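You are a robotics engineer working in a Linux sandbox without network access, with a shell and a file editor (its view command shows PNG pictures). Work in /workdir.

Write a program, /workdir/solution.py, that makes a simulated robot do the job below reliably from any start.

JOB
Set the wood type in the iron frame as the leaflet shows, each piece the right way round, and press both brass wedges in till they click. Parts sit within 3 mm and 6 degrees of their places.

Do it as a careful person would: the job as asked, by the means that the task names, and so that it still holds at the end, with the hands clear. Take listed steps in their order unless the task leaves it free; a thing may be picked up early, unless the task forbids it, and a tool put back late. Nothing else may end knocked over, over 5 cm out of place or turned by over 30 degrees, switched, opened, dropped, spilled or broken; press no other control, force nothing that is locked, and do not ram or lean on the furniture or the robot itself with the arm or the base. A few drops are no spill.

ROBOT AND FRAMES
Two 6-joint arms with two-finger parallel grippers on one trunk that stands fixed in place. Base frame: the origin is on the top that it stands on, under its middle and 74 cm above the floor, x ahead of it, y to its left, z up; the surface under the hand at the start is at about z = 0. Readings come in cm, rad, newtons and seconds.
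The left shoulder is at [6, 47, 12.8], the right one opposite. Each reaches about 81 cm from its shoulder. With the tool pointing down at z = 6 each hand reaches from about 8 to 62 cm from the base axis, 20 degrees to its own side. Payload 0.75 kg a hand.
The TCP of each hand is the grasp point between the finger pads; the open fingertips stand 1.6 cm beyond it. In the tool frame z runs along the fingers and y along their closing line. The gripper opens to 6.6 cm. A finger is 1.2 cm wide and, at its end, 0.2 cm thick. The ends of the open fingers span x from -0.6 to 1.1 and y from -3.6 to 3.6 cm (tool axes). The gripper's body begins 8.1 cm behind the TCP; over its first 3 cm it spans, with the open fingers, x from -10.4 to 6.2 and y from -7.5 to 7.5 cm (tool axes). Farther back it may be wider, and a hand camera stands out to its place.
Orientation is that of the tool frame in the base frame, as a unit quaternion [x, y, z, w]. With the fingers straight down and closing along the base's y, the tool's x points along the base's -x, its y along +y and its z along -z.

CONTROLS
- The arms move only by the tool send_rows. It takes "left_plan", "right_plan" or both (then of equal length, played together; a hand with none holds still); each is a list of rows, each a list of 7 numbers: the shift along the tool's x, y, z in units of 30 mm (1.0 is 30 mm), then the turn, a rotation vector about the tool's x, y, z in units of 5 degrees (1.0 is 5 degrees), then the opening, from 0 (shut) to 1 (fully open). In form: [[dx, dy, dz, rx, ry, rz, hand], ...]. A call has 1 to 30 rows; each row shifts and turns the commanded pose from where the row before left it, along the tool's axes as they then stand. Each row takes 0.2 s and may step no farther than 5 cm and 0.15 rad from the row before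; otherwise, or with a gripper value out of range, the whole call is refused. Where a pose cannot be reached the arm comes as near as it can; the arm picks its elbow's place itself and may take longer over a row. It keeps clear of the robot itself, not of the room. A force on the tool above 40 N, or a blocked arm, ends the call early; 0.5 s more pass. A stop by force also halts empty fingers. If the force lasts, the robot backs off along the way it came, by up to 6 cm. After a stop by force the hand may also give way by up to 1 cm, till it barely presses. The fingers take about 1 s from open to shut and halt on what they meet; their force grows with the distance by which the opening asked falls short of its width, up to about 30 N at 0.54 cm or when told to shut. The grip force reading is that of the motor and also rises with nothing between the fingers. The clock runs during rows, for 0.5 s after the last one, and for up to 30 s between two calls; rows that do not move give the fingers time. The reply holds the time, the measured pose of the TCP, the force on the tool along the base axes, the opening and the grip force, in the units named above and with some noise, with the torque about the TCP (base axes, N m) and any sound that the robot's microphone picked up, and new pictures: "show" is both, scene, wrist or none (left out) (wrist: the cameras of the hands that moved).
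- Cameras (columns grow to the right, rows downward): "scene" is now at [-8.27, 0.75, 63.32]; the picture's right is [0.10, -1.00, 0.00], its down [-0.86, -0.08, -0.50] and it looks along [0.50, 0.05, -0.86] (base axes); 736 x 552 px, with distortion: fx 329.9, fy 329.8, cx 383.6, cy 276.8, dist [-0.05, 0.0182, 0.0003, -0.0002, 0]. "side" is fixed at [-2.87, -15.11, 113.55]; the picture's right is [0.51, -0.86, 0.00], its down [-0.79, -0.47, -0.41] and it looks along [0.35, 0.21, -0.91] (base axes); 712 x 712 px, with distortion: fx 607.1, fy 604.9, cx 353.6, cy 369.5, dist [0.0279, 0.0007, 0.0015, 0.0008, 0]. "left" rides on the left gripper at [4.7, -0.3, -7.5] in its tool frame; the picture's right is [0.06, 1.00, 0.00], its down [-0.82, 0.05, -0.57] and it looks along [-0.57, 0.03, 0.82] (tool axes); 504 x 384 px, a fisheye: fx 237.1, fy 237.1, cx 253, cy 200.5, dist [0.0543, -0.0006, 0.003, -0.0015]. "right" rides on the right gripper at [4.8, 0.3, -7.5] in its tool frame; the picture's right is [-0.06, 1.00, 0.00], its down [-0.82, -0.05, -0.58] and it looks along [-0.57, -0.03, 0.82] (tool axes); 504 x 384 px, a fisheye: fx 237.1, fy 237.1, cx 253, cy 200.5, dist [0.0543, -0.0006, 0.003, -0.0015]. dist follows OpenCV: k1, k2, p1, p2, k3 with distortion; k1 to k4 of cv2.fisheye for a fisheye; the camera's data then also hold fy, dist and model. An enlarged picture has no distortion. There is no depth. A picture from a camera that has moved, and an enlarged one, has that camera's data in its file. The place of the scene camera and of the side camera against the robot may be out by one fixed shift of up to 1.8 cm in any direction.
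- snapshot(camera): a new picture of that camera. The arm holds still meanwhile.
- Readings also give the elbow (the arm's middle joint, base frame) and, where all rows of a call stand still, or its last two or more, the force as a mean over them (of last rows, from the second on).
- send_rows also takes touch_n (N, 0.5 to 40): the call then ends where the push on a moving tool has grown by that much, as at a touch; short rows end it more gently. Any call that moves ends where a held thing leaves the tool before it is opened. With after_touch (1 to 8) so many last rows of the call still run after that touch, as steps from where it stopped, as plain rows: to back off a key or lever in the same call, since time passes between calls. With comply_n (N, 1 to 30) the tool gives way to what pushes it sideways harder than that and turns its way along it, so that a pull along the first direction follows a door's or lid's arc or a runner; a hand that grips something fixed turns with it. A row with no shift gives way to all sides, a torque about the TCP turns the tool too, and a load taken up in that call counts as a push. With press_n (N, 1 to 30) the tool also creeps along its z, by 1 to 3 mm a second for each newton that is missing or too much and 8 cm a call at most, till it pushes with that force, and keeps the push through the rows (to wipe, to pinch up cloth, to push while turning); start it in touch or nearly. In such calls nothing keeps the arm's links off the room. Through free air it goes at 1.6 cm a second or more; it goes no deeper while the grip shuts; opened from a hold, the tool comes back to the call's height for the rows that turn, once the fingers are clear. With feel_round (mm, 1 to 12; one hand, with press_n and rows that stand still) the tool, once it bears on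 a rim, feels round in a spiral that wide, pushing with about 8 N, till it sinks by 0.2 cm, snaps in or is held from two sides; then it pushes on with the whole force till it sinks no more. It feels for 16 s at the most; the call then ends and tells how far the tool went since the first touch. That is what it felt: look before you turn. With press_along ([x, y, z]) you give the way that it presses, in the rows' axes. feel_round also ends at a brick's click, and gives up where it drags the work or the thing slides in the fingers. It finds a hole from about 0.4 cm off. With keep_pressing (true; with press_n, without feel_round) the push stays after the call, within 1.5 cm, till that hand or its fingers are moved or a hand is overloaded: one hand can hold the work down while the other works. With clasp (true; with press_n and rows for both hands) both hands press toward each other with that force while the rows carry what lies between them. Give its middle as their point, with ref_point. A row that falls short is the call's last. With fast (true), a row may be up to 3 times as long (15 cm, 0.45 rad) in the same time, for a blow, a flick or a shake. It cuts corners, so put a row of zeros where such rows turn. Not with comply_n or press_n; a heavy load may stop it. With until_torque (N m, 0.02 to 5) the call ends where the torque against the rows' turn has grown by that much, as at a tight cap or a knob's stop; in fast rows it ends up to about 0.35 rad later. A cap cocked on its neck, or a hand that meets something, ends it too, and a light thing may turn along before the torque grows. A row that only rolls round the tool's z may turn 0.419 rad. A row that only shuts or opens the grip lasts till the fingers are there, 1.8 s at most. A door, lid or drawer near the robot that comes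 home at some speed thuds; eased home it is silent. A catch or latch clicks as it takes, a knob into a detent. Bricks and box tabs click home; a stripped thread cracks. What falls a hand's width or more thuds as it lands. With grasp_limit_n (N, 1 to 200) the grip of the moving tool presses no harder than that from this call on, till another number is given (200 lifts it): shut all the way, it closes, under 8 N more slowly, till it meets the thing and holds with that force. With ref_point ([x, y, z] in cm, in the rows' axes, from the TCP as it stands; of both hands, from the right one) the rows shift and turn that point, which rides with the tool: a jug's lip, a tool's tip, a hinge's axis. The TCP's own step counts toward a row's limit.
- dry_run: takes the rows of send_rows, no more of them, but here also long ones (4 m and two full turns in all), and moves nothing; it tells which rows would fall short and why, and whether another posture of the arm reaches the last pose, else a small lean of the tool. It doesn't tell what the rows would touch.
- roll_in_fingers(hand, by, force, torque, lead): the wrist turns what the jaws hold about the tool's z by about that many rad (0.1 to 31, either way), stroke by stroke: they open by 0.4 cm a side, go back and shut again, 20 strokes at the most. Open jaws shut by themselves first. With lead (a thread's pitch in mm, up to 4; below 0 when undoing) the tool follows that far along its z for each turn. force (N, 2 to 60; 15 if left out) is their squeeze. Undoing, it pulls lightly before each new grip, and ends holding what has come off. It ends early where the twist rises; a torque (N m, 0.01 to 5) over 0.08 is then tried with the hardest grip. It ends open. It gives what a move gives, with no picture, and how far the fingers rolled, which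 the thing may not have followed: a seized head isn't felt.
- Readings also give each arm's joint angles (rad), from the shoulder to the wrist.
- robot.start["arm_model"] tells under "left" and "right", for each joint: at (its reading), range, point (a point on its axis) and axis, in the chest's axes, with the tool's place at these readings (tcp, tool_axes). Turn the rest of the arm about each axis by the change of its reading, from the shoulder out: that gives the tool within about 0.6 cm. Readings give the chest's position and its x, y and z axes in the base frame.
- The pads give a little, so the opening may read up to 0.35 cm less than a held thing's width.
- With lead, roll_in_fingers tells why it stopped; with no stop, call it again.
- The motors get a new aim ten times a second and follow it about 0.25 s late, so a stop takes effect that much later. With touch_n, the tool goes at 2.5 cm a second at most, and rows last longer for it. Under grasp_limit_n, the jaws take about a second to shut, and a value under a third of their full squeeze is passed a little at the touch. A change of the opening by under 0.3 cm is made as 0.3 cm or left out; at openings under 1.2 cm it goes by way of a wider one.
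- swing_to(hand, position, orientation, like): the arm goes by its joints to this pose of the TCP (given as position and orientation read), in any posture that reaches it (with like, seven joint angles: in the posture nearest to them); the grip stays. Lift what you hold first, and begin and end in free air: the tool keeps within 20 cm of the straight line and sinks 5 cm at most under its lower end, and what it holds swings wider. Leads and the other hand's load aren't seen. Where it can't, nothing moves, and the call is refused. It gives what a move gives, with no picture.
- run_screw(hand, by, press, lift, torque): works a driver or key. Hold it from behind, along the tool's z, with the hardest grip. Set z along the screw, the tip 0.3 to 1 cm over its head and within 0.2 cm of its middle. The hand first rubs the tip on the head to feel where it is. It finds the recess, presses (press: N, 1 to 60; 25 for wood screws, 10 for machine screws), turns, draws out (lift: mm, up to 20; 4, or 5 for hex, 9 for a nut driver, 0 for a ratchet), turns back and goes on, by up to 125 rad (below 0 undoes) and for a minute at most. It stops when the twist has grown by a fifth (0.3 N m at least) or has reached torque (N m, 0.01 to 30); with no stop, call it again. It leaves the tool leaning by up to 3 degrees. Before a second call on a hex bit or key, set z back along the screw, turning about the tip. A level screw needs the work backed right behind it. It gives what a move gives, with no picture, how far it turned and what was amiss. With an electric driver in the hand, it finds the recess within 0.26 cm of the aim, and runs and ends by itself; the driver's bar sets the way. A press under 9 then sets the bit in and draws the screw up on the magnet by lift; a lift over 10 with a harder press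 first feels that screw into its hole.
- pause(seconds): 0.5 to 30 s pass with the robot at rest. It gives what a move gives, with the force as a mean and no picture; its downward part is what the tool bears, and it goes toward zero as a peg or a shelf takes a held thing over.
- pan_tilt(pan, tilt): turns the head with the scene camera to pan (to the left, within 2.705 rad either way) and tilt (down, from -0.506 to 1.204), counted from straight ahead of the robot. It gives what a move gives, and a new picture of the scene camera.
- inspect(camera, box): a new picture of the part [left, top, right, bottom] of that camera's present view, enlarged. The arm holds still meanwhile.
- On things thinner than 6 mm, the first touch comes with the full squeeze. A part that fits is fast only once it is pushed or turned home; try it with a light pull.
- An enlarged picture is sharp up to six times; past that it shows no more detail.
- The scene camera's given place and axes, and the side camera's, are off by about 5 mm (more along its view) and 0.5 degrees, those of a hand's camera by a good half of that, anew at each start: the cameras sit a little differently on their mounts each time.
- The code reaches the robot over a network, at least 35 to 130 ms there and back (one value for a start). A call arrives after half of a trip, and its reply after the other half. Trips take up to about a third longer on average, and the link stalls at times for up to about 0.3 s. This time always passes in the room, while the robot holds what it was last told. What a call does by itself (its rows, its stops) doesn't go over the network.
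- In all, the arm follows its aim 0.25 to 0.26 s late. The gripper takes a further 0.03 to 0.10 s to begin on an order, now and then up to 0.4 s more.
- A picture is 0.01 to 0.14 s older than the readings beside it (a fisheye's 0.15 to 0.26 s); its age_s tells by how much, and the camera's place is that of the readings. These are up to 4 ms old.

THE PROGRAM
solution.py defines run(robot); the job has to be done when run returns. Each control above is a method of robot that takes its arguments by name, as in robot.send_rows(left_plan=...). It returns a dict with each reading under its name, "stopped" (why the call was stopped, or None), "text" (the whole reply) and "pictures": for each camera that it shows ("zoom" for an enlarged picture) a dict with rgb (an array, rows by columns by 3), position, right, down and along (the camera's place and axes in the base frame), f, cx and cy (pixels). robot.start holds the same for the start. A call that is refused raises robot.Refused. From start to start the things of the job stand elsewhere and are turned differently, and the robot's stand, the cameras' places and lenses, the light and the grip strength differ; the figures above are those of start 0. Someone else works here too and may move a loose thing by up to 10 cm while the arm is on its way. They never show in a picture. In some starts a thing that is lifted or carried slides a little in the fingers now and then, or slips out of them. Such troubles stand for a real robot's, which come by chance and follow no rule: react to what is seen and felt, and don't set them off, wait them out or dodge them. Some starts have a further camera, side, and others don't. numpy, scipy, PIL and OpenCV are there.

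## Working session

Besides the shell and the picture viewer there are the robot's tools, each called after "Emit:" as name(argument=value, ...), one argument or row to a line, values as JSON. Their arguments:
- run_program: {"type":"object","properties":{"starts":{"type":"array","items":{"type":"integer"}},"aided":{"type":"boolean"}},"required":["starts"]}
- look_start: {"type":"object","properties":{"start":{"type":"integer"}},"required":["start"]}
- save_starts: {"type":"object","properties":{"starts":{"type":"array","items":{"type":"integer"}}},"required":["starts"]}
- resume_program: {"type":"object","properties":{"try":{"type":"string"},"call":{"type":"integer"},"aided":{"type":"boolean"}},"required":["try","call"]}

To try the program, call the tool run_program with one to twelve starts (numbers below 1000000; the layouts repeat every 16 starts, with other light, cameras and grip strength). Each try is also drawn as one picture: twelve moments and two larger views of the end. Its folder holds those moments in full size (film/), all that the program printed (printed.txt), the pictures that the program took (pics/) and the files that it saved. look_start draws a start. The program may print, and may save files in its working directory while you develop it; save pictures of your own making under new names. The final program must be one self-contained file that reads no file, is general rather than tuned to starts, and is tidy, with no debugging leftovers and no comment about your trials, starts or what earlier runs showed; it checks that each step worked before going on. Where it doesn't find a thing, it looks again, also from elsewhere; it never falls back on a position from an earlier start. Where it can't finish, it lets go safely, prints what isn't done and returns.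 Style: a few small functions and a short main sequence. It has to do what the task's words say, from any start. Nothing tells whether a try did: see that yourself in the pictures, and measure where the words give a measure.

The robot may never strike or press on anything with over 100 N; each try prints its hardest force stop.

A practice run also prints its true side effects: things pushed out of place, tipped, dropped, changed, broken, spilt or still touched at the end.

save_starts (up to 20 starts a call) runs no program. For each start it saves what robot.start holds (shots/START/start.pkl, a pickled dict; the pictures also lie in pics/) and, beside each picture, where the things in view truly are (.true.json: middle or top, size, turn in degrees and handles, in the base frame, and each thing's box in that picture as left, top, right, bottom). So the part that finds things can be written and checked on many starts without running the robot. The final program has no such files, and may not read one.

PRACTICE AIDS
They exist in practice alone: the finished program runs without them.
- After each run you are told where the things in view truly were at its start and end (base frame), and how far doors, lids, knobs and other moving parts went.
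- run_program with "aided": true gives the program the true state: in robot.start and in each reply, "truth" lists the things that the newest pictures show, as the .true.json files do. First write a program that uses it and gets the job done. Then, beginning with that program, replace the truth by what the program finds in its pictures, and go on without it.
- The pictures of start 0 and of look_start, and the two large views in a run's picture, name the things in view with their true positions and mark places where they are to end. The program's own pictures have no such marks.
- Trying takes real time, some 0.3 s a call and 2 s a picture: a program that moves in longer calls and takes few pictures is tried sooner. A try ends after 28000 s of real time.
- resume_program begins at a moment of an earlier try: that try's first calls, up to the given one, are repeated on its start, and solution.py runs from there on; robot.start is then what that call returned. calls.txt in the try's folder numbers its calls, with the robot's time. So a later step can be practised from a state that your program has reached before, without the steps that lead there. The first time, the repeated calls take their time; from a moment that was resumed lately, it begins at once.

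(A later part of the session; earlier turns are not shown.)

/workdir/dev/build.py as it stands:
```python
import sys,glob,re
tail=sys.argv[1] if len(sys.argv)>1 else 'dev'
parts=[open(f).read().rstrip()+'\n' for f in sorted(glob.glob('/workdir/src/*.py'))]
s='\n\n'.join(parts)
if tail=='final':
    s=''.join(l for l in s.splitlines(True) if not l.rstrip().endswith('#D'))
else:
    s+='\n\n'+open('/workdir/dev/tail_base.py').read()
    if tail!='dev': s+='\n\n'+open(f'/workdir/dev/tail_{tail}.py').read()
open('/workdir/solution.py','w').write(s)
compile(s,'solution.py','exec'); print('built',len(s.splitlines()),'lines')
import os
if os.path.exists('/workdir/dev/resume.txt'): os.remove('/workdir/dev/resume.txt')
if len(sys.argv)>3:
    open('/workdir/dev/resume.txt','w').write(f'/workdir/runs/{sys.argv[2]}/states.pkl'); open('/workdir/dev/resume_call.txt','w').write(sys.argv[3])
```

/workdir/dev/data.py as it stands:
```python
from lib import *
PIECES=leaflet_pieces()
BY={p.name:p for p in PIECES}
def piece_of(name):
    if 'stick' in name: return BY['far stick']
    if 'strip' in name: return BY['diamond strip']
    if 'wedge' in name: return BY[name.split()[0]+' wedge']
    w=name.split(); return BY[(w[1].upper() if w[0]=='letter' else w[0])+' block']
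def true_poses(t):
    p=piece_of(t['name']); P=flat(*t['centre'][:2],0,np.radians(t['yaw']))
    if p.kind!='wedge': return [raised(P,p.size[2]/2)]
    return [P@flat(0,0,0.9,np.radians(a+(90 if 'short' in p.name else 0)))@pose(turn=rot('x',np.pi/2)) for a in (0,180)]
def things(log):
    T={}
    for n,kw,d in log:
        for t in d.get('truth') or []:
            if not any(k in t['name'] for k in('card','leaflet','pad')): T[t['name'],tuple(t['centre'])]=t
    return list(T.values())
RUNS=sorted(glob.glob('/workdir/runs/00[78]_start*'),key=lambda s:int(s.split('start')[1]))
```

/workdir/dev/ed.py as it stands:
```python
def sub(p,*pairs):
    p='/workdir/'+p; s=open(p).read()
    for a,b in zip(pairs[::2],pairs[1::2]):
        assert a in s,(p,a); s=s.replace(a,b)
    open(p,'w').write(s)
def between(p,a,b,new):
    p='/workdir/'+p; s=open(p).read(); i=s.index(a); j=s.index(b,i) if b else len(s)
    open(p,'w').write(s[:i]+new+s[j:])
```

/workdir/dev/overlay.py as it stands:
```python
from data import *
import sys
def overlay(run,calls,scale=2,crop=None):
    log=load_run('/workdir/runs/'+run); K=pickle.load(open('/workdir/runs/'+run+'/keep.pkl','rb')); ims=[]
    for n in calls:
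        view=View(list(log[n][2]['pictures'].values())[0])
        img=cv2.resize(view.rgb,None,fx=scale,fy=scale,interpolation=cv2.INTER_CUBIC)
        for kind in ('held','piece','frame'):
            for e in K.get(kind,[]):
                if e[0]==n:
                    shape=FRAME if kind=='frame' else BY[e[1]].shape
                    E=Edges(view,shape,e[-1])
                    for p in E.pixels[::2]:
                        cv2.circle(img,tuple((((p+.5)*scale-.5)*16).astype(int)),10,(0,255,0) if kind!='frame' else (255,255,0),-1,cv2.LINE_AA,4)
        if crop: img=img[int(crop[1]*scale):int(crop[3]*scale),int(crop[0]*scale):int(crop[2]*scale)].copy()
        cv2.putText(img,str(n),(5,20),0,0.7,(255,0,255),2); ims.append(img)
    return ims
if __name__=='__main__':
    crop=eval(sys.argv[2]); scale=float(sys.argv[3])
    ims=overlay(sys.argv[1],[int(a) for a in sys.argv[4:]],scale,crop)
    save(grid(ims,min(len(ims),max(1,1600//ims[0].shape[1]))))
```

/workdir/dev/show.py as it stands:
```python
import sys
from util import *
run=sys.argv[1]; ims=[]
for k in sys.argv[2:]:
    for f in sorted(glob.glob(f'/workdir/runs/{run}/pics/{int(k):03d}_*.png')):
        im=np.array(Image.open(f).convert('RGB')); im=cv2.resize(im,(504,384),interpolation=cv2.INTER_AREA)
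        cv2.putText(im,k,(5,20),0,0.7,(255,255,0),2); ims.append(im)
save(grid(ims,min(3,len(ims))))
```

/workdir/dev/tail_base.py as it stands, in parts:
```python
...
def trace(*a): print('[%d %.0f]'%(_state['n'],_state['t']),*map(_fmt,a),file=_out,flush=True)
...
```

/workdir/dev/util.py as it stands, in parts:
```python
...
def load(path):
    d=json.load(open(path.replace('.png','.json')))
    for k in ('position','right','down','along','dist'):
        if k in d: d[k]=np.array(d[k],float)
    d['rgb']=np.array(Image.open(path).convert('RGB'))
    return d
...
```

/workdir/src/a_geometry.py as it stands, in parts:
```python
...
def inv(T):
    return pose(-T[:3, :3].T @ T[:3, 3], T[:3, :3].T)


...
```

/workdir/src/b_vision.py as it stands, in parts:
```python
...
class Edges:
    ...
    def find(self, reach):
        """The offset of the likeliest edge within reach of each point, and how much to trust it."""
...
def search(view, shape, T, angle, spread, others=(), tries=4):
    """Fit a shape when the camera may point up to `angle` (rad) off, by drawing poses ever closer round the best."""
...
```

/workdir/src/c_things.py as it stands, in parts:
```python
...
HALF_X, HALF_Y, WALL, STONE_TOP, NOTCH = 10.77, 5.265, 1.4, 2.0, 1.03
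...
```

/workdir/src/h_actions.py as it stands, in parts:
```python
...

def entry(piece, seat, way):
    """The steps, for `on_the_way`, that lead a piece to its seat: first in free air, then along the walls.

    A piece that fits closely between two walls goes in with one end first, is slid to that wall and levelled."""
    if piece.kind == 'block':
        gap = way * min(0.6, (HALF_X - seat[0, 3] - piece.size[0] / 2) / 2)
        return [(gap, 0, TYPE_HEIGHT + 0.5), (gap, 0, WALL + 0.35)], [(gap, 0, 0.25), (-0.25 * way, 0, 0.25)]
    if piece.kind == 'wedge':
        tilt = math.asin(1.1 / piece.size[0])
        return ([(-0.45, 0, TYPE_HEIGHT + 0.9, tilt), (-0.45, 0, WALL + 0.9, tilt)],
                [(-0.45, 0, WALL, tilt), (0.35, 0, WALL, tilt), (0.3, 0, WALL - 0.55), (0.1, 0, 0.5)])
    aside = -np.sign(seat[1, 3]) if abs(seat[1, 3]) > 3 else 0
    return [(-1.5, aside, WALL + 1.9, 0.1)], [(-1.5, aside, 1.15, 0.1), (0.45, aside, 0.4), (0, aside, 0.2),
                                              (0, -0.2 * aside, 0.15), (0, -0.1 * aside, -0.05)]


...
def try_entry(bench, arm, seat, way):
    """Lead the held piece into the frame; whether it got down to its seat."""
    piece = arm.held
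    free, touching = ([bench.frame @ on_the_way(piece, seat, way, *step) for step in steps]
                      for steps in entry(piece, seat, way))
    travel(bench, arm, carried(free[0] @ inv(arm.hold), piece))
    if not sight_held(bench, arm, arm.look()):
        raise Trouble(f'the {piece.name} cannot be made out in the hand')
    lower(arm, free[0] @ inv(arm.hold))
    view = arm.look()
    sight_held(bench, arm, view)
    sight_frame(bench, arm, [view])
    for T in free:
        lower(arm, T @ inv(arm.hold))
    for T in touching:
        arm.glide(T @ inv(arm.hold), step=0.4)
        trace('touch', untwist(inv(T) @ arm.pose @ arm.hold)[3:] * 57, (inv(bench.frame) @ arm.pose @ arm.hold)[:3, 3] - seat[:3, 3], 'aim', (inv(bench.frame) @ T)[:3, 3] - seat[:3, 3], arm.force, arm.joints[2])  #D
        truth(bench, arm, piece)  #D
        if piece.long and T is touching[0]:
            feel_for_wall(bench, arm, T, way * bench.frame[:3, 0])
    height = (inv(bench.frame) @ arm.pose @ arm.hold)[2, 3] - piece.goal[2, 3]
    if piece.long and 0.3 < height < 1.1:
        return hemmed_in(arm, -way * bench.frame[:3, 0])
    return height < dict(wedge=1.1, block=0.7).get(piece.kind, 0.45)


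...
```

```bash
cd /workdir/dev && cat > /tmp/q.py <<'E'
import pickle,sys
log=pickle.load(open('/workdir/runs/024_start44/log.pkl','rb'))
prev=None
for n in range(185,470):
    t=log[n][2].get('truth')
    if t:
        s=[(x['centre'],x['yaw']) for x in t if 'stick' in x['name']]
        if s!=prev and len(s)==2: print(n,s); prev=s
E
python /tmp/q.py | head -30; python show.py 024_start44 >/dev/null 2>&1; python overlay.py 024_start44 "(100,20,400,260)" 2 368 379
```

```text
185 [([33.3, -0.1, 2.7], -90.0), ([27.2, -1.0, 6.0], -90.0)]
186 [([33.3, -0.1, 2.7], -90.0), ([27.2, -1.0, 5.8], -90.0)]
187 [([33.3, -0.1, 2.7], -90.0), ([27.2, -1.0, 3.9], -90.0)]
188 [([33.3, -0.1, 2.7], -90.0), ([27.0, -0.1, 3.8], -90.0)]
189 [([33.3, -0.1, 2.7], -90.0), ([27.3, 0.0, 3.8], -90.0)]
190 [([33.3, -0.1, 2.7], -90.0), ([27.3, 0.0, 2.8], -90.0)]
191 [([33.3, -0.1, 2.7], -90.0), ([27.2, 0.0, 3.0], -90.0)]
192 [([33.3, -0.1, 2.7], -90.0), ([26.2, 0.0, 3.0], -90.0)]
193 [([33.3, -0.1, 2.7], -90.0), ([26.1, -0.1, 2.9], -90.0)]
194 [([33.3, -0.1, 2.7], -90.0), ([26.1, 0.0, 2.7], -90.0)]
195 [([33.3, -0.1, 2.7], -90.0), ([26.1, -0.1, 2.7], -90.0)]
223 [([33.3, -0.1, 2.7], -90.0), ([26.1, 0.0, 2.7], -90.0)]
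289 [([33.3, 0.0, 2.7], -90.0), ([26.1, 0.0, 2.7], -90.0)]
```

View /workdir/pics/a.png

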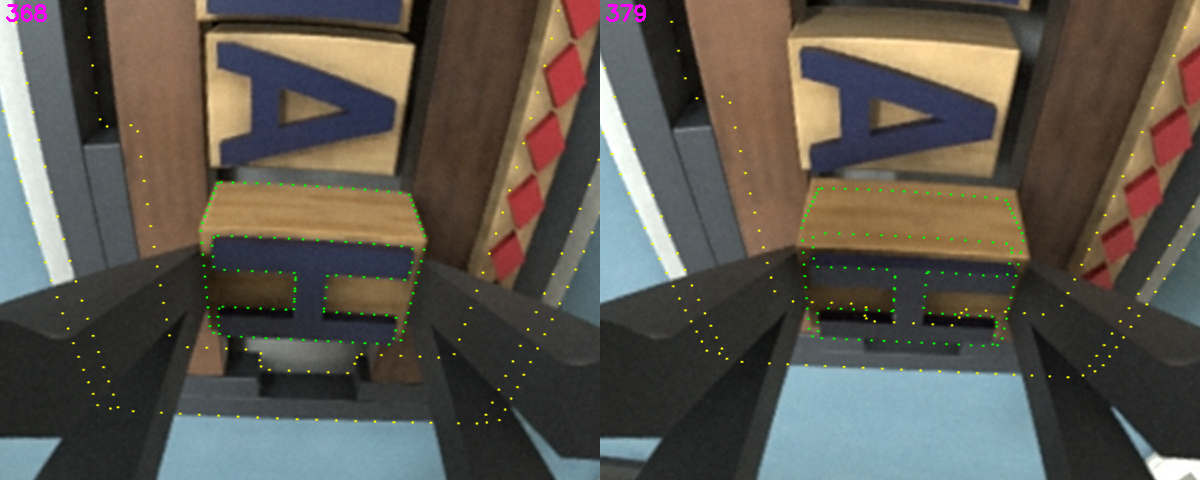

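```bash
cd /workdir && python - <<'E'
import glob,re,numpy as np
num=lambda s:np.array([float(x) for x in re.findall(r'-?\d+\.?\d*(?:e[-+]\d+)?',s)])
D={}
for run in sorted(glob.glob('runs/02[0146]*/trace.txt')):
    L=open(run).read().splitlines()
    for i,l in enumerate(L):
        m=re.search(r'in frame (\w+) block',l)
        if m:
            tr=[x for x in L[max(0,i-14):i+2] if 'TRUE' in x]
            if len(tr)>=2:
                a,b=(num(x[x.find('block'):])[:3] for x in tr[-2:])
                D.setdefault(m.group(1),[]).append(np.r_[b-a])
for k,v in D.items():
    v=np.array(v); print(k,len(v),'moved right on release: pct',np.percentile(-v[:,1],[5,50,75,90,100]).round(2),'across',np.percentile(abs(v[:,0]),[50,90,100]).round(2))
E
```

```text
star 32 moved right on release: pct [-0.   0.1  0.1  0.1  0.3] across [0.  0.1 0.2]
S 32 moved right on release: pct [-0.   -0.    0.1   0.19  0.4 ] across [0.  0.1 0.2]
K 32 moved right on release: pct [-0.   0.1  0.1  0.2  0.3] across [0.  0.1 0.3]
N 32 moved right on release: pct [-0.    0.1   0.2   0.29  0.4 ] across [0.  0.1 0.2]
A 32 moved right on release: pct [-0.   0.1  0.2  0.3  0.5] across [0.  0.1 0.2]
H 32 moved right on release: pct [-0.   0.1  0.2  0.2  0.4] across [0.  0.2 0.4]
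T 32 moved right on release: pct [-0.   0.1  0.2  0.2  0.3] across [0.  0.1 0.2]
heart 32 moved right on release: pct [-0.   0.1  0.1  0.2  0.6] across [0.  0.1 0.2]
```

```bash
cd /workdir/dev && python - <<'E'
from ed import *
sub('src/h_actions.py',"def entry(piece, seat, way):","def entry(bench, piece, seat, way):",
"""        gap = way * min(0.6, (HALF_X - seat[0, 3] - piece.size[0] / 2) / 2)
""","""        neighbour = bench.pieces[bench.pieces.index(piece) - 1]
        least = 0 if neighbour.long else max(0, (inv(bench.frame) @ neighbour.pose - neighbour.goal)[0, 3])
        gap = way * min(least + 0.9, (least + HALF_X - seat[0, 3] - piece.size[0] / 2) / 2)
""","for steps in entry(piece, seat, way))","for steps in entry(bench, piece, seat, way))")
E
cd .. && python dev/build.py
```

```text
built 1951 lines
```

Emit:
run_program(
  starts=[112,113,114,115,116,117,118,119,135,151,122,123],
  aided=true,
)

```text
start 112: the program ran to its end; ended at 435 s after 250 calls; force stops 0; side effects: none; picture: runs/031_start112/film.png
truly, at the start (base frame, cm): star type block middle [16.2, 28.2, 1.2], turned -61.0 degrees; letter s type block middle [43.1, 44.9, 1.2], turned 151.0 degrees; letter k type block middle [15.9, 22.1, 1.2], turned 122.0 degrees; letter n type block middle [31.8, 52.8, 1.2], turned -43.0 degrees; letter a type block middle [26.3, 47.2, 1.2], turned 87.0 degrees; letter h type block middle [30.9, 26.8, 1.2], turned 162.0 degrees; letter t type block middle [42.9, 32.6, 1.2], turned 56.0 degrees; heart type block middle [18.0, 14.1, 1.2], turned -5.0 degrees; diamond border strip middle [25.1, -12.3, 1.2], turned -8.0 degrees; spacing stick middle [35.3, -32.7, 0.7], turned -157.0 degrees; spacing stick middle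 [35.7, -22.5, 0.7], turned -2.0 degrees; long brass wedge middle [31.8, -44.2, 0.9], turned -135.0 degrees; short brass wedge middle [44.9, -46.5, 0.9], turned -168.0 degrees; type layout card middle [64.9, 26.3, 10.7], turned -98.0 degrees; leaflet middle [63.8, -16.6, 13.3], turned -88.0 degrees
truly, at the end (base frame, cm): star type block middle [16.2, 28.2, 1.2], turned -61.0 degrees; letter s type block middle [43.1, 44.9, 1.2], turned 151.0 degrees; letter k type block middle [15.9, 22.1, 1.2], turned 122.0 degrees; letter n type block middle [31.8, 52.8, 1.2], turned -43.0 degrees; letter a type block middle [26.3, 47.2, 1.2], turned 87.0 degrees; letter h type block middle [30.9, 26.8, 1.2], turned 162.0 degrees; letter t type block middle [42.9, 32.6, 1.2], turned 56.0 degrees; heart type block middle [18.0, 14.1, 1.2], turned -5.0 degrees; diamond border strip middle [30.0, -7.4, 4.0], turned -44.0 degrees; spacing stick middle [35.3, -32.7, 0.7], turned -157.0 degrees; spacing stick middle [35.7, -22.5, 0.7], turned -2.0 degrees; long brass wedge middle [31.8, -44.2, 0.9], turned -135.0 degrees; short brass wedge middle [44.9, -46.5, 0.9], turned -168.0 degrees
Looking again, because the right arm was stopped: stopped in row 19 (right hand): the held thing left the tool; the commanded pose is now the measured one.
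Looking again, because the diamond strip was not found.
Looking again, because no hand can get at the diamond strip.
Looking again, because no hand can get at the diamond strip.
Looking again, because no hand can get at the diamond strip.
Looking again, because no hand can get at the diamond strip.
Not done: the diamond strip is not in its place.
Not done: the far stick is not in its place.
Not done: the near stick is not in its place.
Not done: the star block is not in its place.
Not done: the S block is not in its place.
Not done: the K block is not in its place.
Not done: the N block is not in its place.
Not done: the A block is not in its place.
Not done: the H block is not in its place.
Not done: the T block is not in its place.
Not done: the heart block is not in its place.
Not done: the long wedge is not in its place.
Not done: the short wedge is not in its place.

start 113: the program ran to its end; ended at 1765 s after 779 calls; force stops 0; side effects: none; picture: runs/031_start113/film.png
truly, at the start (base frame, cm): star type block middle [9.0, 0.5, 1.2], turned 55.0 degrees; letter s type block middle [26.4, 29.6, 1.2], turned -109.0 degrees; letter k type block middle [29.0, 13.5, 1.2], turned -26.0 degrees; letter n type block middle [20.8, 20.5, 1.2], turned -155.0 degrees; letter a type block middle [42.4, 18.4, 1.2], turned 113.0 degrees; letter h type block middle [39.5, 12.1, 1.2], turned -68.0 degrees; letter t type block middle [34.4, 24.2, 1.2], turned -18.0 degrees; heart type block middle [31.0, 35.6, 1.2], turned -136.0 degrees; diamond border strip middle [9.9, -24.7, 1.2], turned 160.0 degrees; spacing stick middle [34.9, -39.8, 0.7], turned 2.0 degrees; spacing stick middle [34.1, -47.1, 0.7], turned 162.0 degrees; long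 brass wedge middle [26.7, -63.0, 0.9], turned -98.0 degrees; short brass wedge middle [28.9, -56.1, 0.9], turned -171.0 degrees; leaflet middle [58.8, -30.1, 13.3], turned -95.0 degrees; type layout card middle [56.8, 18.1, 10.7], turned -93.0 degrees
truly, at the end (base frame, cm): star type block middle [30.2, -0.5, 3.2], turned -90.0 degrees; letter s type block middle [30.2, -2.9, 3.2], turned -90.0 degrees; letter k type block middle [30.2, -5.5, 3.2], turned -90.0 degrees; letter n type block middle [30.2, -8.2, 3.2], turned -90.0 degrees; letter a type block middle [30.2, -11.1, 3.2], turned -90.0 degrees; letter h type block middle [30.2, -13.9, 3.2], turned -90.0 degrees; letter t type block middle [30.2, -16.4, 3.2], turned -90.0 degrees; heart type block middle [30.2, -18.7, 3.2], turned -90.0 degrees; diamond border strip middle [34.9, -10.0, 3.2], turned 90.0 degrees; spacing stick middle [27.0, -10.0, 2.7], turned 90.0 degrees; spacing stick middle [33.3, -10.0, 2.7], turned -90.0 degrees; long brass wedge middle [25.1, -10.0, 3.7], turned 90.0 degrees; short brass wedge middle [28.9, -56.1, 0.9], turned -171.0 degrees; leaflet middle [58.8, -30.1, 13.3], turned -95.0 degrees
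Looking again, because the right arm was stopped: stopped in row 15 (right hand): the held thing left the tool; the commanded pose is now the measured one.
Looking again, because the long wedge was not seen in its place.
Looking again, because the long wedge did not click.
Looking again, because the long wedge did not click.
Looking again, because the long wedge did not click.
Looking again, because the right arm was stopped: stopped in row 4 (right hand): the held thing left the tool; the commanded pose is now the measured one.
Looking again, because the right arm was stopped: stopped in row 5 (right hand): the held thing left the tool; the commanded pose is now the measured one.
Looking again, because the long wedge did not click.
Not done: the long wedge is not in its place.
Not done: the short wedge is not in its place.

start 114: the program ran to its end; ended at 1101 s after 496 calls; force stops 0; side effects: none; picture: runs/031_start114/film.png
truly, at the start (base frame, cm): star type block middle [39.9, 39.8, 1.2], turned 36.0 degrees; letter s type block middle [49.3, 7.9, 1.2], turned 156.0 degrees; letter k type block middle [23.7, 17.9, 1.2], turned 110.0 degrees; letter n type block middle [38.0, 33.4, 1.2], turned 74.0 degrees; letter a type block middle [38.0, 14.7, 1.2], turned 63.0 degrees; letter h type block middle [30.6, 30.0, 1.2], turned 25.0 degrees; letter t type block middle [18.9, 6.6, 1.2], turned 52.0 degrees; heart type block middle [16.2, 29.6, 1.2], turned -144.0 degrees; diamond border strip middle [41.1, -27.1, 1.2], turned -179.0 degrees; spacing stick middle [19.5, -11.5, 0.7], turned -103.0 degrees; spacing stick middle [24.8, -37.3, 0.7], turned 7.0 degrees; long brass wedge middle [40.1, -50.4, 0.9], turned 49.0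 degrees; short brass wedge middle [46.2, -51.2, 0.9], turned 40.0 degrees; type layout card middle [65.0, 20.2, 10.7], turned -100.0 degrees; leaflet middle [64.6, -29.4, 13.3], turned -94.0 degrees
truly, at the end (base frame, cm): star type block middle [35.1, 4.5, 3.2], turned -90.0 degrees; letter s type block middle [35.1, 2.1, 3.2], turned 90.0 degrees; letter k type block middle [35.1, -0.5, 3.2], turned -90.0 degrees; letter n type block middle [35.1, -3.2, 3.2], turned 90.0 degrees; letter a type block middle [35.1, -6.1, 3.2], turned -90.0 degrees; letter h type block middle [35.1, -8.9, 3.2], turned 90.0 degrees; letter t type block middle [35.1, -11.4, 3.2], turned -90.0 degrees; heart type block middle [35.1, -13.7, 3.2], turned -90.0 degrees; diamond border strip middle [39.9, -5.0, 3.2], turned -90.0 degrees; spacing stick middle [31.9, -5.0, 2.7], turned -90.0 degrees; spacing stick middle [38.3, -5.0, 2.7], turned 90.0 degrees; long brass wedge middle [29.9, -5.0, 3.1], turned 91.0 degrees; short brass wedge middle [35.1, -15.9, 3.1], turned -90.0 degrees
The type is set, and both wedges have clicked.

start 115: the program ran to its end; ended at 1084 s after 530 calls; force stops 0; side effects: none; picture: runs/031_start115/film.png
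truly, at the start (base frame, cm): star type block middle [18.3, 33.9, 1.2], turned -60.0 degrees; letter s type block middle [37.1, 22.2, 1.2], turned 88.0 degrees; letter k type block middle [38.6, 33.8, 1.2], turned -112.0 degrees; letter n type block middle [25.9, 31.5, 1.2], turned 153.0 degrees; letter a type block middle [38.3, 14.6, 1.2], turned -6.0 degrees; letter h type block middle [32.2, 27.7, 1.2], turned -152.0 degrees; letter t type block middle [39.3, -4.3, 1.2], turned -25.0 degrees; heart type block middle [27.4, 20.2, 1.2], turned 8.0 degrees; diamond border strip middle [10.7, 1.0, 1.2], turned -91.0 degrees; spacing stick middle [5.8, -23.5, 0.7], turned -159.0 degrees; spacing stick middle [29.0, -52.0, 0.7], turned 21.0 degrees; long brass wedge middle [29.6, -40.8, 0.9], turned 40.0 degrees; short brass wedge middle [29.4, -27.7, 0.9], turned 124.0 degrees; leaflet middle [54.3, -24.2, 13.3], turned -93.0 degrees; type layout card middle [55.3, 19.9, 10.7], turned -100.0 degrees
truly, at the end (base frame, cm): star type block middle [25.1, 9.5, 3.2], turned -90.0 degrees; letter s type block middle [25.1, 7.1, 3.2], turned 90.0 degrees; letter k type block middle [25.1, 4.5, 3.2], turned -90.0 degrees; letter n type block middle [25.1, 1.8, 3.2], turned 90.0 degrees; letter a type block middle [25.1, -1.1, 3.2], turned -90.0 degrees; letter h type block middle [25.1, -3.9, 3.2], turned -90.0 degrees; letter t type block middle [25.1, -6.4, 3.2], turned -90.0 degrees; heart type block middle [25.1, -8.7, 3.2], turned -90.0 degrees; diamond border strip middle [29.9, -0.1, 3.2], turned -90.0 degrees; spacing stick middle [21.9, 0.0, 2.7], turned -90.0 degrees; spacing stick middle [28.3, 0.0, 2.7], turned 90.0 degrees; long brass wedge middle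 [19.9, 0.0, 3.1], turned -90.0 degrees; short brass wedge middle [25.1, -10.9, 3.1], turned -90.0 degrees; leaflet middle [54.3, -24.2, 13.3], turned -93.0 degrees; ink pad middle [51.5, -56.0, 0.8], turned -82.0 degrees; type layout card middle [55.3, 19.9, 10.7], turned -100.0 degrees
Looking again, because the diamond strip is not where it was.
The type is set, and both wedges have clicked.

start 116: the program ran to its end; ended at 1056 s after 513 calls; force stops 0; side effects: none; picture: runs/031_start116/film.png
truly, at the start (base frame, cm): star type block middle [20.7, 37.8, 1.2], turned 144.0 degrees; letter s type block middle [45.2, 23.6, 1.2], turned -132.0 degrees; letter k type block middle [26.6, 23.6, 1.2], turned -10.0 degrees; letter n type block middle [10.7, 21.5, 1.2], turned 168.0 degrees; letter a type block middle [39.3, 43.0, 1.2], turned -23.0 degrees; letter h type block middle [36.1, 23.8, 1.2], turned -9.0 degrees; letter t type block middle [12.3, 12.9, 1.2], turned -129.0 degrees; heart type block middle [30.4, 33.1, 1.2], turned -19.0 degrees; diamond border strip middle [24.2, -21.2, 1.2], turned 4.0 degrees; spacing stick middle [30.8, -25.9, 0.7], turned 2.0 degrees; spacing stick middle [14.7, -1.7, 0.7], turned 96.0 degrees; long brass wedge middle [27.8, -42.2, 0.9], turned -55.0 degrees; short brass wedge middle [37.6, -33.5, 0.9], turned 64.0 degrees; type layout card middle [60.4, 24.5, 10.7], turned -81.0 degrees; leaflet middle [57.4, -19.4, 13.3], turned -89.0 degrees
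truly, at the end (base frame, cm): star type block middle [30.2, 9.5, 3.2], turned -90.0 degrees; letter s type block middle [30.2, 7.1, 3.2], turned -90.0 degrees; letter k type block middle [30.2, 4.5, 3.2], turned -90.0 degrees; letter n type block middle [30.1, 1.8, 3.2], turned -90.0 degrees; letter a type block middle [30.1, -1.1, 3.2], turned -90.0 degrees; letter h type block middle [30.1, -3.9, 3.2], turned -90.0 degrees; letter t type block middle [30.1, -6.4, 3.2], turned -90.0 degrees; heart type block middle [30.1, -8.7, 3.2], turned -90.0 degrees; diamond border strip middle [35.0, 0.0, 3.2], turned -90.0 degrees; spacing stick middle [33.3, 0.0, 2.7], turned -90.0 degrees; spacing stick middle [27.0, 0.0, 2.7], turned 90.0 degrees; long brass wedge middle [24.9, 0.0, 3.1], turned 90.0 degrees; short brass wedge middle [30.1, -10.9, 3.1], turned -90.0 degrees
The type is set, and both wedges have clicked.

start 117: the program ran to its end; ended at 1382 s after 653 calls; force stops 0; side effects: none; picture: runs/031_start117/film.png
truly, at the start (base frame, cm): star type block middle [30.4, 51.4, 1.2], turned 11.0 degrees; letter s type block middle [42.5, 21.4, 1.2], turned 95.0 degrees; letter k type block middle [11.1, -4.8, 1.2], turned 170.0 degrees; letter n type block middle [46.9, 47.4, 1.2], turned 147.0 degrees; letter a type block middle [35.9, 46.1, 1.2], turned -174.0 degrees; letter h type block middle [24.7, 28.0, 1.2], turned 139.0 degrees; letter t type block middle [29.9, 35.7, 1.2], turned 12.0 degrees; heart type block middle [11.5, 12.7, 1.2], turned 73.0 degrees; diamond border strip middle [32.2, -18.4, 1.2], turned 174.0 degrees; spacing stick middle [21.5, -24.0, 0.7], turned 174.0 degrees; spacing stick middle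 [26.9, -36.1, 0.7], turned 2.0 degrees; long brass wedge middle [10.3, -30.6, 0.9], turned 83.0 degrees; short brass wedge middle [42.0, -49.1, 0.9], turned 38.0 degrees; type layout card middle [58.0, 22.7, 10.7], turned -84.0 degrees; leaflet middle [58.7, -19.4, 13.3], turned -85.0 degrees
truly, at the end (base frame, cm): star type block middle [30.1, 9.5, 3.2], turned -90.0 degrees; letter s type block middle [30.1, 7.1, 3.2], turned 90.0 degrees; letter k type block middle [30.1, 4.5, 3.2], turned -90.0 degrees; letter n type block middle [30.1, 1.8, 3.2], turned 90.0 degrees; letter a type block middle [30.1, -1.1, 3.2], turned -90.0 degrees; letter h type block middle [30.1, -3.9, 3.2], turned 90.0 degrees; letter t type block middle [30.1, -6.4, 3.2], turned -90.0 degrees; heart type block middle [30.1, -8.7, 3.2], turned -90.0 degrees; diamond border strip middle [35.0, 0.0, 3.2], turned 90.0 degrees; spacing stick middle [27.0, 0.0, 2.7], turned -90.0 degrees; spacing stick middle [33.3, 0.0, 2.7], turned -90.0 degrees; long brass wedge middle [24.9, 0.0, 3.1], turned 90.0 degrees; short brass wedge middle [13.6, -1.5, 1.7], turned -45.0 degrees
Looking again, because the right arm was stopped: stopped in row 14 (right hand): the held thing left the tool; the commanded pose is now the measured one.
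Looking again, because the left arm was stopped: stopped in row 7 (left hand): the held thing left the tool; the commanded pose is now the measured one.
Looking again, because the short wedge has been moved too often.
Looking again, because the short wedge has been moved too often.
Looking again, because the short wedge has been moved too often.
Looking again, because the short wedge has been moved too often.
Not done: the short wedge is not in its place.

start 118: the program ran to its end; ended at 1086 s after 503 calls; force stops 0; side effects: none; picture: runs/031_start118/film.png
truly, at the start (base frame, cm): star type block middle [22.8, 20.4, 1.2], turned 3.0 degrees; letter s type block middle [38.4, 39.7, 1.2], turned -99.0 degrees; letter k type block middle [31.9, 49.5, 1.2], turned -15.0 degrees; letter n type block middle [27.1, 35.9, 1.2], turned 74.0 degrees; letter a type block middle [47.8, 21.7, 1.2], turned 113.0 degrees; letter h type block middle [10.5, 3.6, 1.2], turned -81.0 degrees; letter t type block middle [29.4, 24.4, 1.2], turned -47.0 degrees; heart type block middle [43.2, 8.6, 1.2], turned 148.0 degrees; diamond border strip middle [27.4, -21.7, 1.2], turned 5.0 degrees; spacing stick middle [32.3, -27.0, 0.7], turned -5.0 degrees; spacing stick middle [34.0, -51.0, 0.7], turned -11.0 degrees; long brass wedge middle [23.1, -34.0, 0.9], turned 112.0 degrees; short brass wedge middle [34.6, -40.4, 0.9], turned -153.0 degrees; leaflet middle [58.6, -25.7, 13.3], turned -83.0 degrees; type layout card middle [62.2, 19.2, 10.7], turned -86.0 degrees
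truly, at the end (base frame, cm): star type block middle [30.1, 9.5, 3.2], turned -90.0 degrees; letter s type block middle [30.1, 7.1, 3.2], turned -90.0 degrees; letter k type block middle [30.1, 4.5, 3.2], turned -90.0 degrees; letter n type block middle [30.1, 1.8, 3.2], turned 90.0 degrees; letter a type block middle [30.1, -1.1, 3.2], turned -90.0 degrees; letter h type block middle [30.1, -3.9, 3.2], turned -90.0 degrees; letter t type block middle [30.1, -6.4, 3.2], turned -90.0 degrees; heart type block middle [30.1, -8.7, 3.2], turned -90.0 degrees; diamond border strip middle [34.9, 0.0, 3.2], turned -90.0 degrees; spacing stick middle [26.9, 0.0, 2.7], turned 90.0 degrees; spacing stick middle [33.3, 0.0, 2.7], turned -90.0 degrees; long brass wedge middle [24.9, 0.0, 3.1], turned 90.0 degrees; short brass wedge middle [30.1, -10.8, 3.1], turned -89.0 degrees; leaflet middle [58.6, -25.7, 13.3], turned -83.0 degrees
The type is set, and both wedges have clicked.

start 119: the program ran to its end; ended at 1142 s after 524 calls; force stops 0; side effects: none; picture: runs/031_start119/film.png
truly, at the start (base frame, cm): star type block middle [45.9, 22.9, 1.2], turned -166.0 degrees; letter s type block middle [29.6, 51.0, 1.2], turned -19.0 degrees; letter k type block middle [18.9, 33.2, 1.2], turned -153.0 degrees; letter n type block middle [22.1, 24.7, 1.2], turned 104.0 degrees; letter a type block middle [46.4, 50.4, 1.2], turned -133.0 degrees; letter h type block middle [32.6, 32.5, 1.2], turned -113.0 degrees; letter t type block middle [37.8, 38.6, 1.2], turned 27.0 degrees; heart type block middle [39.7, 57.7, 1.2], turned 154.0 degrees; diamond border strip middle [41.9, -21.3, 1.2], turned 119.0 degrees; spacing stick middle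 [14.1, -28.9, 0.7], turned -85.0 degrees; spacing stick middle [36.6, -43.2, 0.7], turned -151.0 degrees; long brass wedge middle [19.7, -12.0, 0.9], turned 48.0 degrees; short brass wedge middle [20.9, -20.6, 0.9], turned -176.0 degrees; type layout card middle [60.0, 23.8, 10.7], turned -82.0 degrees; leaflet middle [61.7, -19.2, 13.3], turned -88.0 degrees
truly, at the end (base frame, cm): star type block middle [35.2, 14.5, 3.2], turned -90.0 degrees; letter s type block middle [35.1, 12.1, 3.2], turned -90.0 degrees; letter k type block middle [35.1, 9.5, 3.2], turned -90.0 degrees; letter n type block middle [35.1, 6.8, 3.2], turned 90.0 degrees; letter a type block middle [35.1, 3.9, 3.2], turned -90.0 degrees; letter h type block middle [35.1, 1.1, 3.2], turned -90.0 degrees; letter t type block middle [35.1, -1.4, 3.2], turned -90.0 degrees; heart type block middle [35.1, -3.7, 3.2], turned -90.0 degrees; diamond border strip middle [40.0, 5.0, 3.2], turned -90.0 degrees; spacing stick middle [32.0, 5.0, 2.7], turned 90.0 degrees; spacing stick middle [38.3, 5.0, 2.7], turned -90.0 degrees; long brass wedge middle [30.0, 5.0, 3.1], turned 90.0 degrees; short brass wedge middle [35.1, -5.9, 3.1], turned -90.0 degrees
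The type is set, and both wedges have clicked.

start 135: the program ran to its end; ended at 1357 s after 684 calls; force stops 0; side effects: none; picture: runs/031_start135/film.png
truly, at the start (base frame, cm): star type block middle [45.9, 22.9, 1.2], turned -166.0 degrees; letter s type block middle [29.6, 51.0, 1.2], turned -19.0 degrees; letter k type block middle [18.9, 33.2, 1.2], turned -153.0 degrees; letter n type block middle [22.1, 24.7, 1.2], turned 104.0 degrees; letter a type block middle [46.4, 50.4, 1.2], turned -133.0 degrees; letter h type block middle [32.6, 32.5, 1.2], turned -113.0 degrees; letter t type block middle [37.8, 38.6, 1.2], turned 27.0 degrees; heart type block middle [39.7, 57.7, 1.2], turned 154.0 degrees; diamond border strip middle [41.9, -21.3, 1.2], turned 119.0 degrees; spacing stick middle [14.1, -28.9, 0.7], turned -85.0 degrees; spacing stick middle [36.6, -43.2, 0.7], turned -151.0 degrees; long brass wedge middle [19.7, -12.0, 0.9], turned 48.0 degrees; short brass wedge middle [20.9, -20.6, 0.9], turned -176.0 degrees; leaflet middle [61.7, -19.2, 13.3], turned -88.0 degrees; type layout card middle [60.0, 23.8, 10.7], turned -82.0 degrees
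truly, at the end (base frame, cm): star type block middle [35.2, 14.5, 3.2], turned -90.0 degrees; letter s type block middle [35.1, 12.1, 3.2], turned -90.0 degrees; letter k type block middle [35.1, 9.5, 3.2], turned -90.0 degrees; letter n type block middle [35.1, 6.8, 3.2], turned 90.0 degrees; letter a type block middle [35.1, 3.9, 3.2], turned -90.0 degrees; letter h type block middle [35.1, 1.1, 3.2], turned -90.0 degrees; letter t type block middle [35.1, -1.4, 3.2], turned -90.0 degrees; heart type block middle [35.1, -3.7, 3.2], turned -90.0 degrees; diamond border strip middle [40.0, 5.0, 3.2], turned -90.0 degrees; spacing stick middle [32.0, 5.0, 2.7], turned 90.0 degrees; spacing stick middle [38.3, 5.0, 2.7], turned -90.0 degrees; long brass wedge middle [30.0, 5.0, 3.1], turned 89.0 degrees; short brass wedge middle [35.1, -5.9, 3.1], turned -90.0 degrees
Looking again, because the diamond strip did not meet the wall of the frame.
Looking again, because the T block was not seen in its place.
The type is set, and both wedges have clicked.

start 151: the program ran to its end; ended at 1399 s after 632 calls; force stops 0; side effects: none; picture: runs/031_start151/film.png
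truly, at the start (base frame, cm): star type block middle [45.9, 22.9, 1.2], turned -166.0 degrees; letter s type block middle [29.6, 51.0, 1.2], turned -19.0 degrees; letter k type block middle [18.9, 33.2, 1.2], turned -153.0 degrees; letter n type block middle [22.1, 24.7, 1.2], turned 104.0 degrees; letter a type block middle [46.4, 50.4, 1.2], turned -133.0 degrees; letter h type block middle [32.6, 32.5, 1.2], turned -113.0 degrees; letter t type block middle [37.8, 38.6, 1.2], turned 27.0 degrees; heart type block middle [39.7, 57.7, 1.2], turned 154.0 degrees; diamond border strip middle [41.9, -21.3, 1.2], turned 119.0 degrees; spacing stick middle [14.1, -28.9, 0.7], turned -85.0 degrees; spacing stick middle [36.6, -43.2, 0.7], turned -151.0 degrees; long brass wedge middle [19.7, -12.0, 0.9], turned 48.0 degrees; short brass wedge middle [20.9, -20.6, 0.9], turned -176.0 degrees; leaflet middle [61.7, -19.2, 13.3], turned -88.0 degrees; type layout card middle [60.0, 23.8, 10.7], turned -82.0 degrees
truly, at the end (base frame, cm): star type block middle [35.2, 14.5, 3.2], turned -90.0 degrees; letter s type block middle [35.1, 12.1, 3.2], turned -90.0 degrees; letter k type block middle [35.1, 9.5, 3.2], turned -90.0 degrees; letter n type block middle [35.1, 6.8, 3.2], turned 90.0 degrees; letter a type block middle [35.1, 3.9, 3.2], turned -90.0 degrees; letter h type block middle [35.1, 1.1, 3.2], turned -90.0 degrees; letter t type block middle [35.1, -1.4, 3.2], turned -90.0 degrees; heart type block middle [35.1, -3.7, 3.2], turned -90.0 degrees; diamond border strip middle [40.0, 5.0, 3.2], turned 90.0 degrees; spacing stick middle [31.9, 5.0, 2.7], turned 90.0 degrees; spacing stick middle [38.3, 5.0, 2.7], turned -90.0 degrees; long brass wedge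 middle [30.0, 5.0, 3.1], turned 90.0 degrees; short brass wedge middle [35.1, -5.9, 3.1], turned -90.0 degrees
Looking again, because the short wedge did not click.
Looking again, because the short wedge did not click.
Looking again, because the short wedge did not click.
Looking again, because the short wedge did not click.
Not done: the short wedge is not in its place.

start 122: the program ran to its end; ended at 1123 s after 524 calls; force stops 0; side effects: none; picture: runs/031_start122/film.png
truly, at the start (base frame, cm): star type block middle [40.7, 50.3, 1.2], turned -178.0 degrees; letter s type block middle [25.0, 36.6, 1.2], turned -73.0 degrees; letter k type block middle [46.2, 25.1, 1.2], turned -132.0 degrees; letter n type block middle [30.8, 55.0, 1.2], turned -113.0 degrees; letter a type block middle [12.0, 32.2, 1.2], turned 89.0 degrees; letter h type block middle [14.0, 8.0, 1.2], turned 54.0 degrees; letter t type block middle [27.4, 28.4, 1.2], turned -122.0 degrees; heart type block middle [41.6, 36.5, 1.2], turned 33.0 degrees; diamond border strip middle [27.5, -13.1, 1.2], turned -6.0 degrees; spacing stick middle [38.9, -21.7, 0.7], turned 171.0 degrees; spacing stick middle [26.3, -30.3, 0.7], turned 11.0 degrees; long brass wedge middle [28.2, -38.9, 0.9], turned -132.0 degrees; short brass wedge middle [46.4, -38.0, 0.9], turned 108.0 degrees; type layout card middle [65.6, 30.0, 10.7], turned -93.0 degrees; leaflet middle [64.0, -14.2, 13.3], turned -93.0 degrees
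truly, at the end (base frame, cm): star type block middle [35.2, 14.5, 3.2], turned -90.0 degrees; letter s type block middle [35.2, 12.1, 3.2], turned -90.0 degrees; letter k type block middle [35.2, 9.5, 3.2], turned -90.0 degrees; letter n type block middle [35.2, 6.8, 3.2], turned 90.0 degrees; letter a type block middle [35.1, 3.9, 3.2], turned -90.0 degrees; letter h type block middle [35.1, 1.1, 3.2], turned 90.0 degrees; letter t type block middle [35.1, -1.4, 3.2], turned -90.0 degrees; heart type block middle [35.1, -3.7, 3.2], turned -90.0 degrees; diamond border strip middle [40.0, 5.0, 3.2], turned -90.0 degrees; spacing stick middle [38.3, 5.0, 2.7], turned -90.0 degrees; spacing stick middle [32.0, 5.0, 2.7], turned -90.0 degrees; long brass wedge middle [30.0, 5.0, 3.1], turned 90.0 degrees; short brass wedge middle [35.1, -5.9, 3.1], turned -90.0 degrees
Looking again, because the far stick is not where it was.
The type is set, and both wedges have clicked.

start 123: the program ran to its end; ended at 1097 s after 529 calls; force stops 0; side effects: none; picture: runs/031_start123/film.png
truly, at the start (base frame, cm): star type block middle [47.2, 8.6, 1.2], turned 170.0 degrees; letter s type block middle [27.1, 21.9, 1.2], turned 16.0 degrees; letter k type block middle [14.8, -4.6, 1.2], turned 5.0 degrees; letter n type block middle [14.1, 25.0, 1.2], turned -110.0 degrees; letter a type block middle [24.2, 32.8, 1.2], turned -70.0 degrees; letter h type block middle [45.6, 0.4, 1.2], turned -12.0 degrees; letter t type block middle [40.1, 18.7, 1.2], turned 27.0 degrees; heart type block middle [45.5, 23.9, 1.2], turned 88.0 degrees; diamond border strip middle [40.6, -18.8, 1.2], turned 45.0 degrees; spacing stick middle [9.8, -17.8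, 0.7], turned 142.0 degrees; spacing stick middle [34.3, -51.0, 0.7], turned 2.0 degrees; long brass wedge middle [24.2, -39.5, 0.9], turned -94.0 degrees; short brass wedge middle [40.5, -33.7, 0.9], turned 109.0 degrees; leaflet middle [60.5, -20.8, 13.3], turned -91.0 degrees; type layout card middle [61.4, 20.9, 10.7], turned -85.0 degrees
truly, at the end (base frame, cm): star type block middle [30.2, 9.5, 3.2], turned -90.0 degrees; letter s type block middle [30.2, 7.1, 3.2], turned 90.0 degrees; letter k type block middle [30.1, 4.5, 3.2], turned -90.0 degrees; letter n type block middle [30.1, 1.8, 3.2], turned -90.0 degrees; letter a type block middle [30.1, -1.1, 3.2], turned -90.0 degrees; letter h type block middle [30.1, -3.9, 3.2], turned -90.0 degrees; letter t type block middle [30.1, -6.4, 3.2], turned -90.0 degrees; heart type block middle [30.1, -8.7, 3.2], turned -90.0 degrees; diamond border strip middle [35.0, 0.0, 3.2], turned 90.0 degrees; spacing stick middle [27.0, 0.0, 2.7], turned 90.0 degrees; spacing stick middle [33.3, 0.0, 2.7], turned 90.0 degrees; long brass wedge middle [24.9, 0.0, 3.1], turned 91.0 degrees; short brass wedge middle [30.1, -10.9, 3.1], turned -90.0 degrees
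The type is set, and both wedges have clicked.
```

```bash
cd /workdir && python dev/build.py final; cat > dev/tr.sh <<'E'
#!/bin/bash
# usage: tr.sh RUN FROM TO
grep -v -e match -e route -e settle -e "  check " -e merits /workdir/runs/$1/trace.txt | awk -v a=$2 -v b=$3 '{n=substr($1,2)+0; if(n>=a&&n<=b)print}' | cut -c1-${4:-190}
E
chmod +x dev/tr.sh; grep -n -e "MOVE short" -e TROUBLE runs/031_start151/trace.txt | cut -c1-120; dev/tr.sh 031_start151 535 640 | grep -e press -e TRUE -e "in frame" -e TROUB | head -60
```

```text
built 1849 lines
553:[458 982] MOVE short wedge right final 2.13 5.00 50.00 40.00
611:[524 1140] TROUBLE the short wedge did not click
692:[557 1221] TROUBLE the short wedge did not click
775:[593 1305] TROUBLE the short wedge did not click
860:[630 1390] TROUBLE the short wedge did not click
[535 1176] press 6 [10.72 -0.17  2.26] [ 0.1 -1.3  9.5] ['']
[536 1178] press 14 [10.63 -0.1   2.25] [ 1.3  0.9 18.2] ['', '']
[537 1182] press 21 [10.5  -0.    2.24] [-0.4 -2.4 23.9] ['', '', '']
[538 1184] press 28 [10.39  0.07  2.24] [-3.3 -4.  31.3] ['', '', '', '']
[539 1186]    TRUE short brass wedge [35.1, -5.9, 3.1] -90.00 tilt 0 true-believed [-1.4  -1.21 -0.  ]
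[542 1191] press 6 [10.85 -0.34  2.27] [2.1 3.  7.3] ['']
[543 1194] press 14 [10.73 -0.26  2.24] [ 0.4  1.7 16.2] ['', '']
[544 1197] press 21 [10.56 -0.16  2.24] [-2.1 -2.8 22.1] ['', '', '']
[545 1200] press 28 [10.4  -0.04  2.23] [-3.3 -5.  31.8] ['', '', '', '']
[546 1201]    TRUE short brass wedge [35.1, -5.9, 3.1] -90.00 tilt 0 true-believed [-1.4  -1.21 -0.  ]
[551 1208] press 6 [10.74 -0.16  2.26] [ 2.   2.6 12.7] ['']
[552 1211] press 14 [10.74 -0.15  2.25] [ 0.3  0.3 14.8] ['', '']
[553 1214] press 21 [10.55 -0.05  2.24] [-2.  -4.4 24.1] ['', '', '']
[554 1217] press 28 [10.39  0.09  2.24] [-2.4 -3.9 31.2] ['', '', '', '']
[555 1218]    TRUE short brass wedge [35.1, -5.9, 3.1] -90.00 tilt 0 true-believed [-1.4  -1.21 -0.  ]
[557 1221] TROUBLE the short wedge did not click
[568 1256] press 6 [10.74 -0.23  2.26] [-0.4 -2.   7.5] ['']
[569 1260] press 14 [10.62 -0.18  2.26] [ 1.9  1.  15.7] ['', '']
[570 1262] press 21 [10.51 -0.1   2.22] [-1.1 -2.3 23.7] ['', '', '']
[571 1266] press 28 [10.35  0.01  2.24] [-3.6 -5.2 30.6] ['', '', '', '']
[572 1267]    TRUE short brass wedge [35.1, -5.9, 3.1] -90.00 tilt 0 true-believed [-1.41 -1.21  0.  ]
[579 1276] press 6 [10.8  -0.22  2.25] [ 1.   0.1 12.3] ['']
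[580 1279] press 14 [10.69 -0.14  2.26] [ 0.5 -0.4 16.7] ['', '']
[581 1282] press 21 [10.59 -0.08  2.24] [-2.7 -4.3 23.4] ['', '', '']
[582 1285] press 28 [10.42  0.04  2.24] [-2.4 -4.5 32. ] ['', '', '', '']
[583 1286]    TRUE short brass wedge [35.1, -5.9, 3.1] -90.00 tilt 0 true-believed [-1.41 -1.21  0.  ]
[587 1292] press 6 [10.71 -0.25  2.26] [ 0.3 -0.2 12.6] ['']
[588 1295] press 14 [10.6  -0.19  2.25] [-1.  -1.5 15.5] ['', '']
[589 1298] press 21 [10.44 -0.06  2.26] [-6.  -9.6 25.4] ['', '', '']
[590 1301] press 28 [10.3   0.04  2.24] [-3.7 -5.7 31.6] ['', '', '', '']
[591 1302]    TRUE short brass wedge [35.1, -5.9, 3.1] -90.00 tilt 0 true-believed [-1.41 -1.21  0.  ]
[593 1305] TROUBLE the short wedge did not click
[607 1344] press 6 [10.46  0.06  2.25] [2.3 3.3 9.3] ['']
[608 1347] press 14 [10.37  0.08  2.24] [-0.1 -0.8 15.8] ['', '']
[609 1350] press 21 [10.17  0.22  2.24] [-1.1 -2.4 23.6] ['', '', '']
[610 1353] press 28 [9.99 0.32 2.26] [-2.3 -5.3 29.8] ['', '', '', '']
[611 1355]    TRUE short brass wedge [35.1, -5.9, 3.1] -90.00 tilt 0 true-believed [-1.41 -1.21 -0.  ]
[617 1362] press 6 [10.87 -0.39  2.26] [1.6 2.  8.8] ['']
[618 1366] press 14 [10.82 -0.36  2.24] [ 1.5  0.9 15.9] ['', '']
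[619 1368] press 21 [10.67 -0.28  2.25] [-1.1 -2.9 22.3] ['', '', '']
[620 1372] press 28 [10.5  -0.16  2.24] [-3.9 -5.9 30.8] ['', '', '', '']
[621 1373]    TRUE short brass wedge [35.1, -5.9, 3.1] -90.00 tilt 0 true-believed [-1.41 -1.21 -0.  ]
[624 1378] press 6 [11.07 -0.29  2.25] [ 1.8  3.2 13.3] ['']
[625 1381] press 14 [11.01 -0.24  2.25] [ 0.5 -0.3 17.6] ['', '']
[626 1384] press 21 [10.88 -0.16  2.23] [-2.3 -3.5 23.7] ['', '', '']
[627 1387] press 28 [10.69 -0.04  2.23] [-4.4 -6.4 30.7] ['', '', '', '']
[628 1388]    TRUE short brass wedge [35.1, -5.9, 3.1] -90.00 tilt 0 true-believed [-1.41 -1.21 -0.  ]
[630 1390] TROUBLE the short wedge did not click
```

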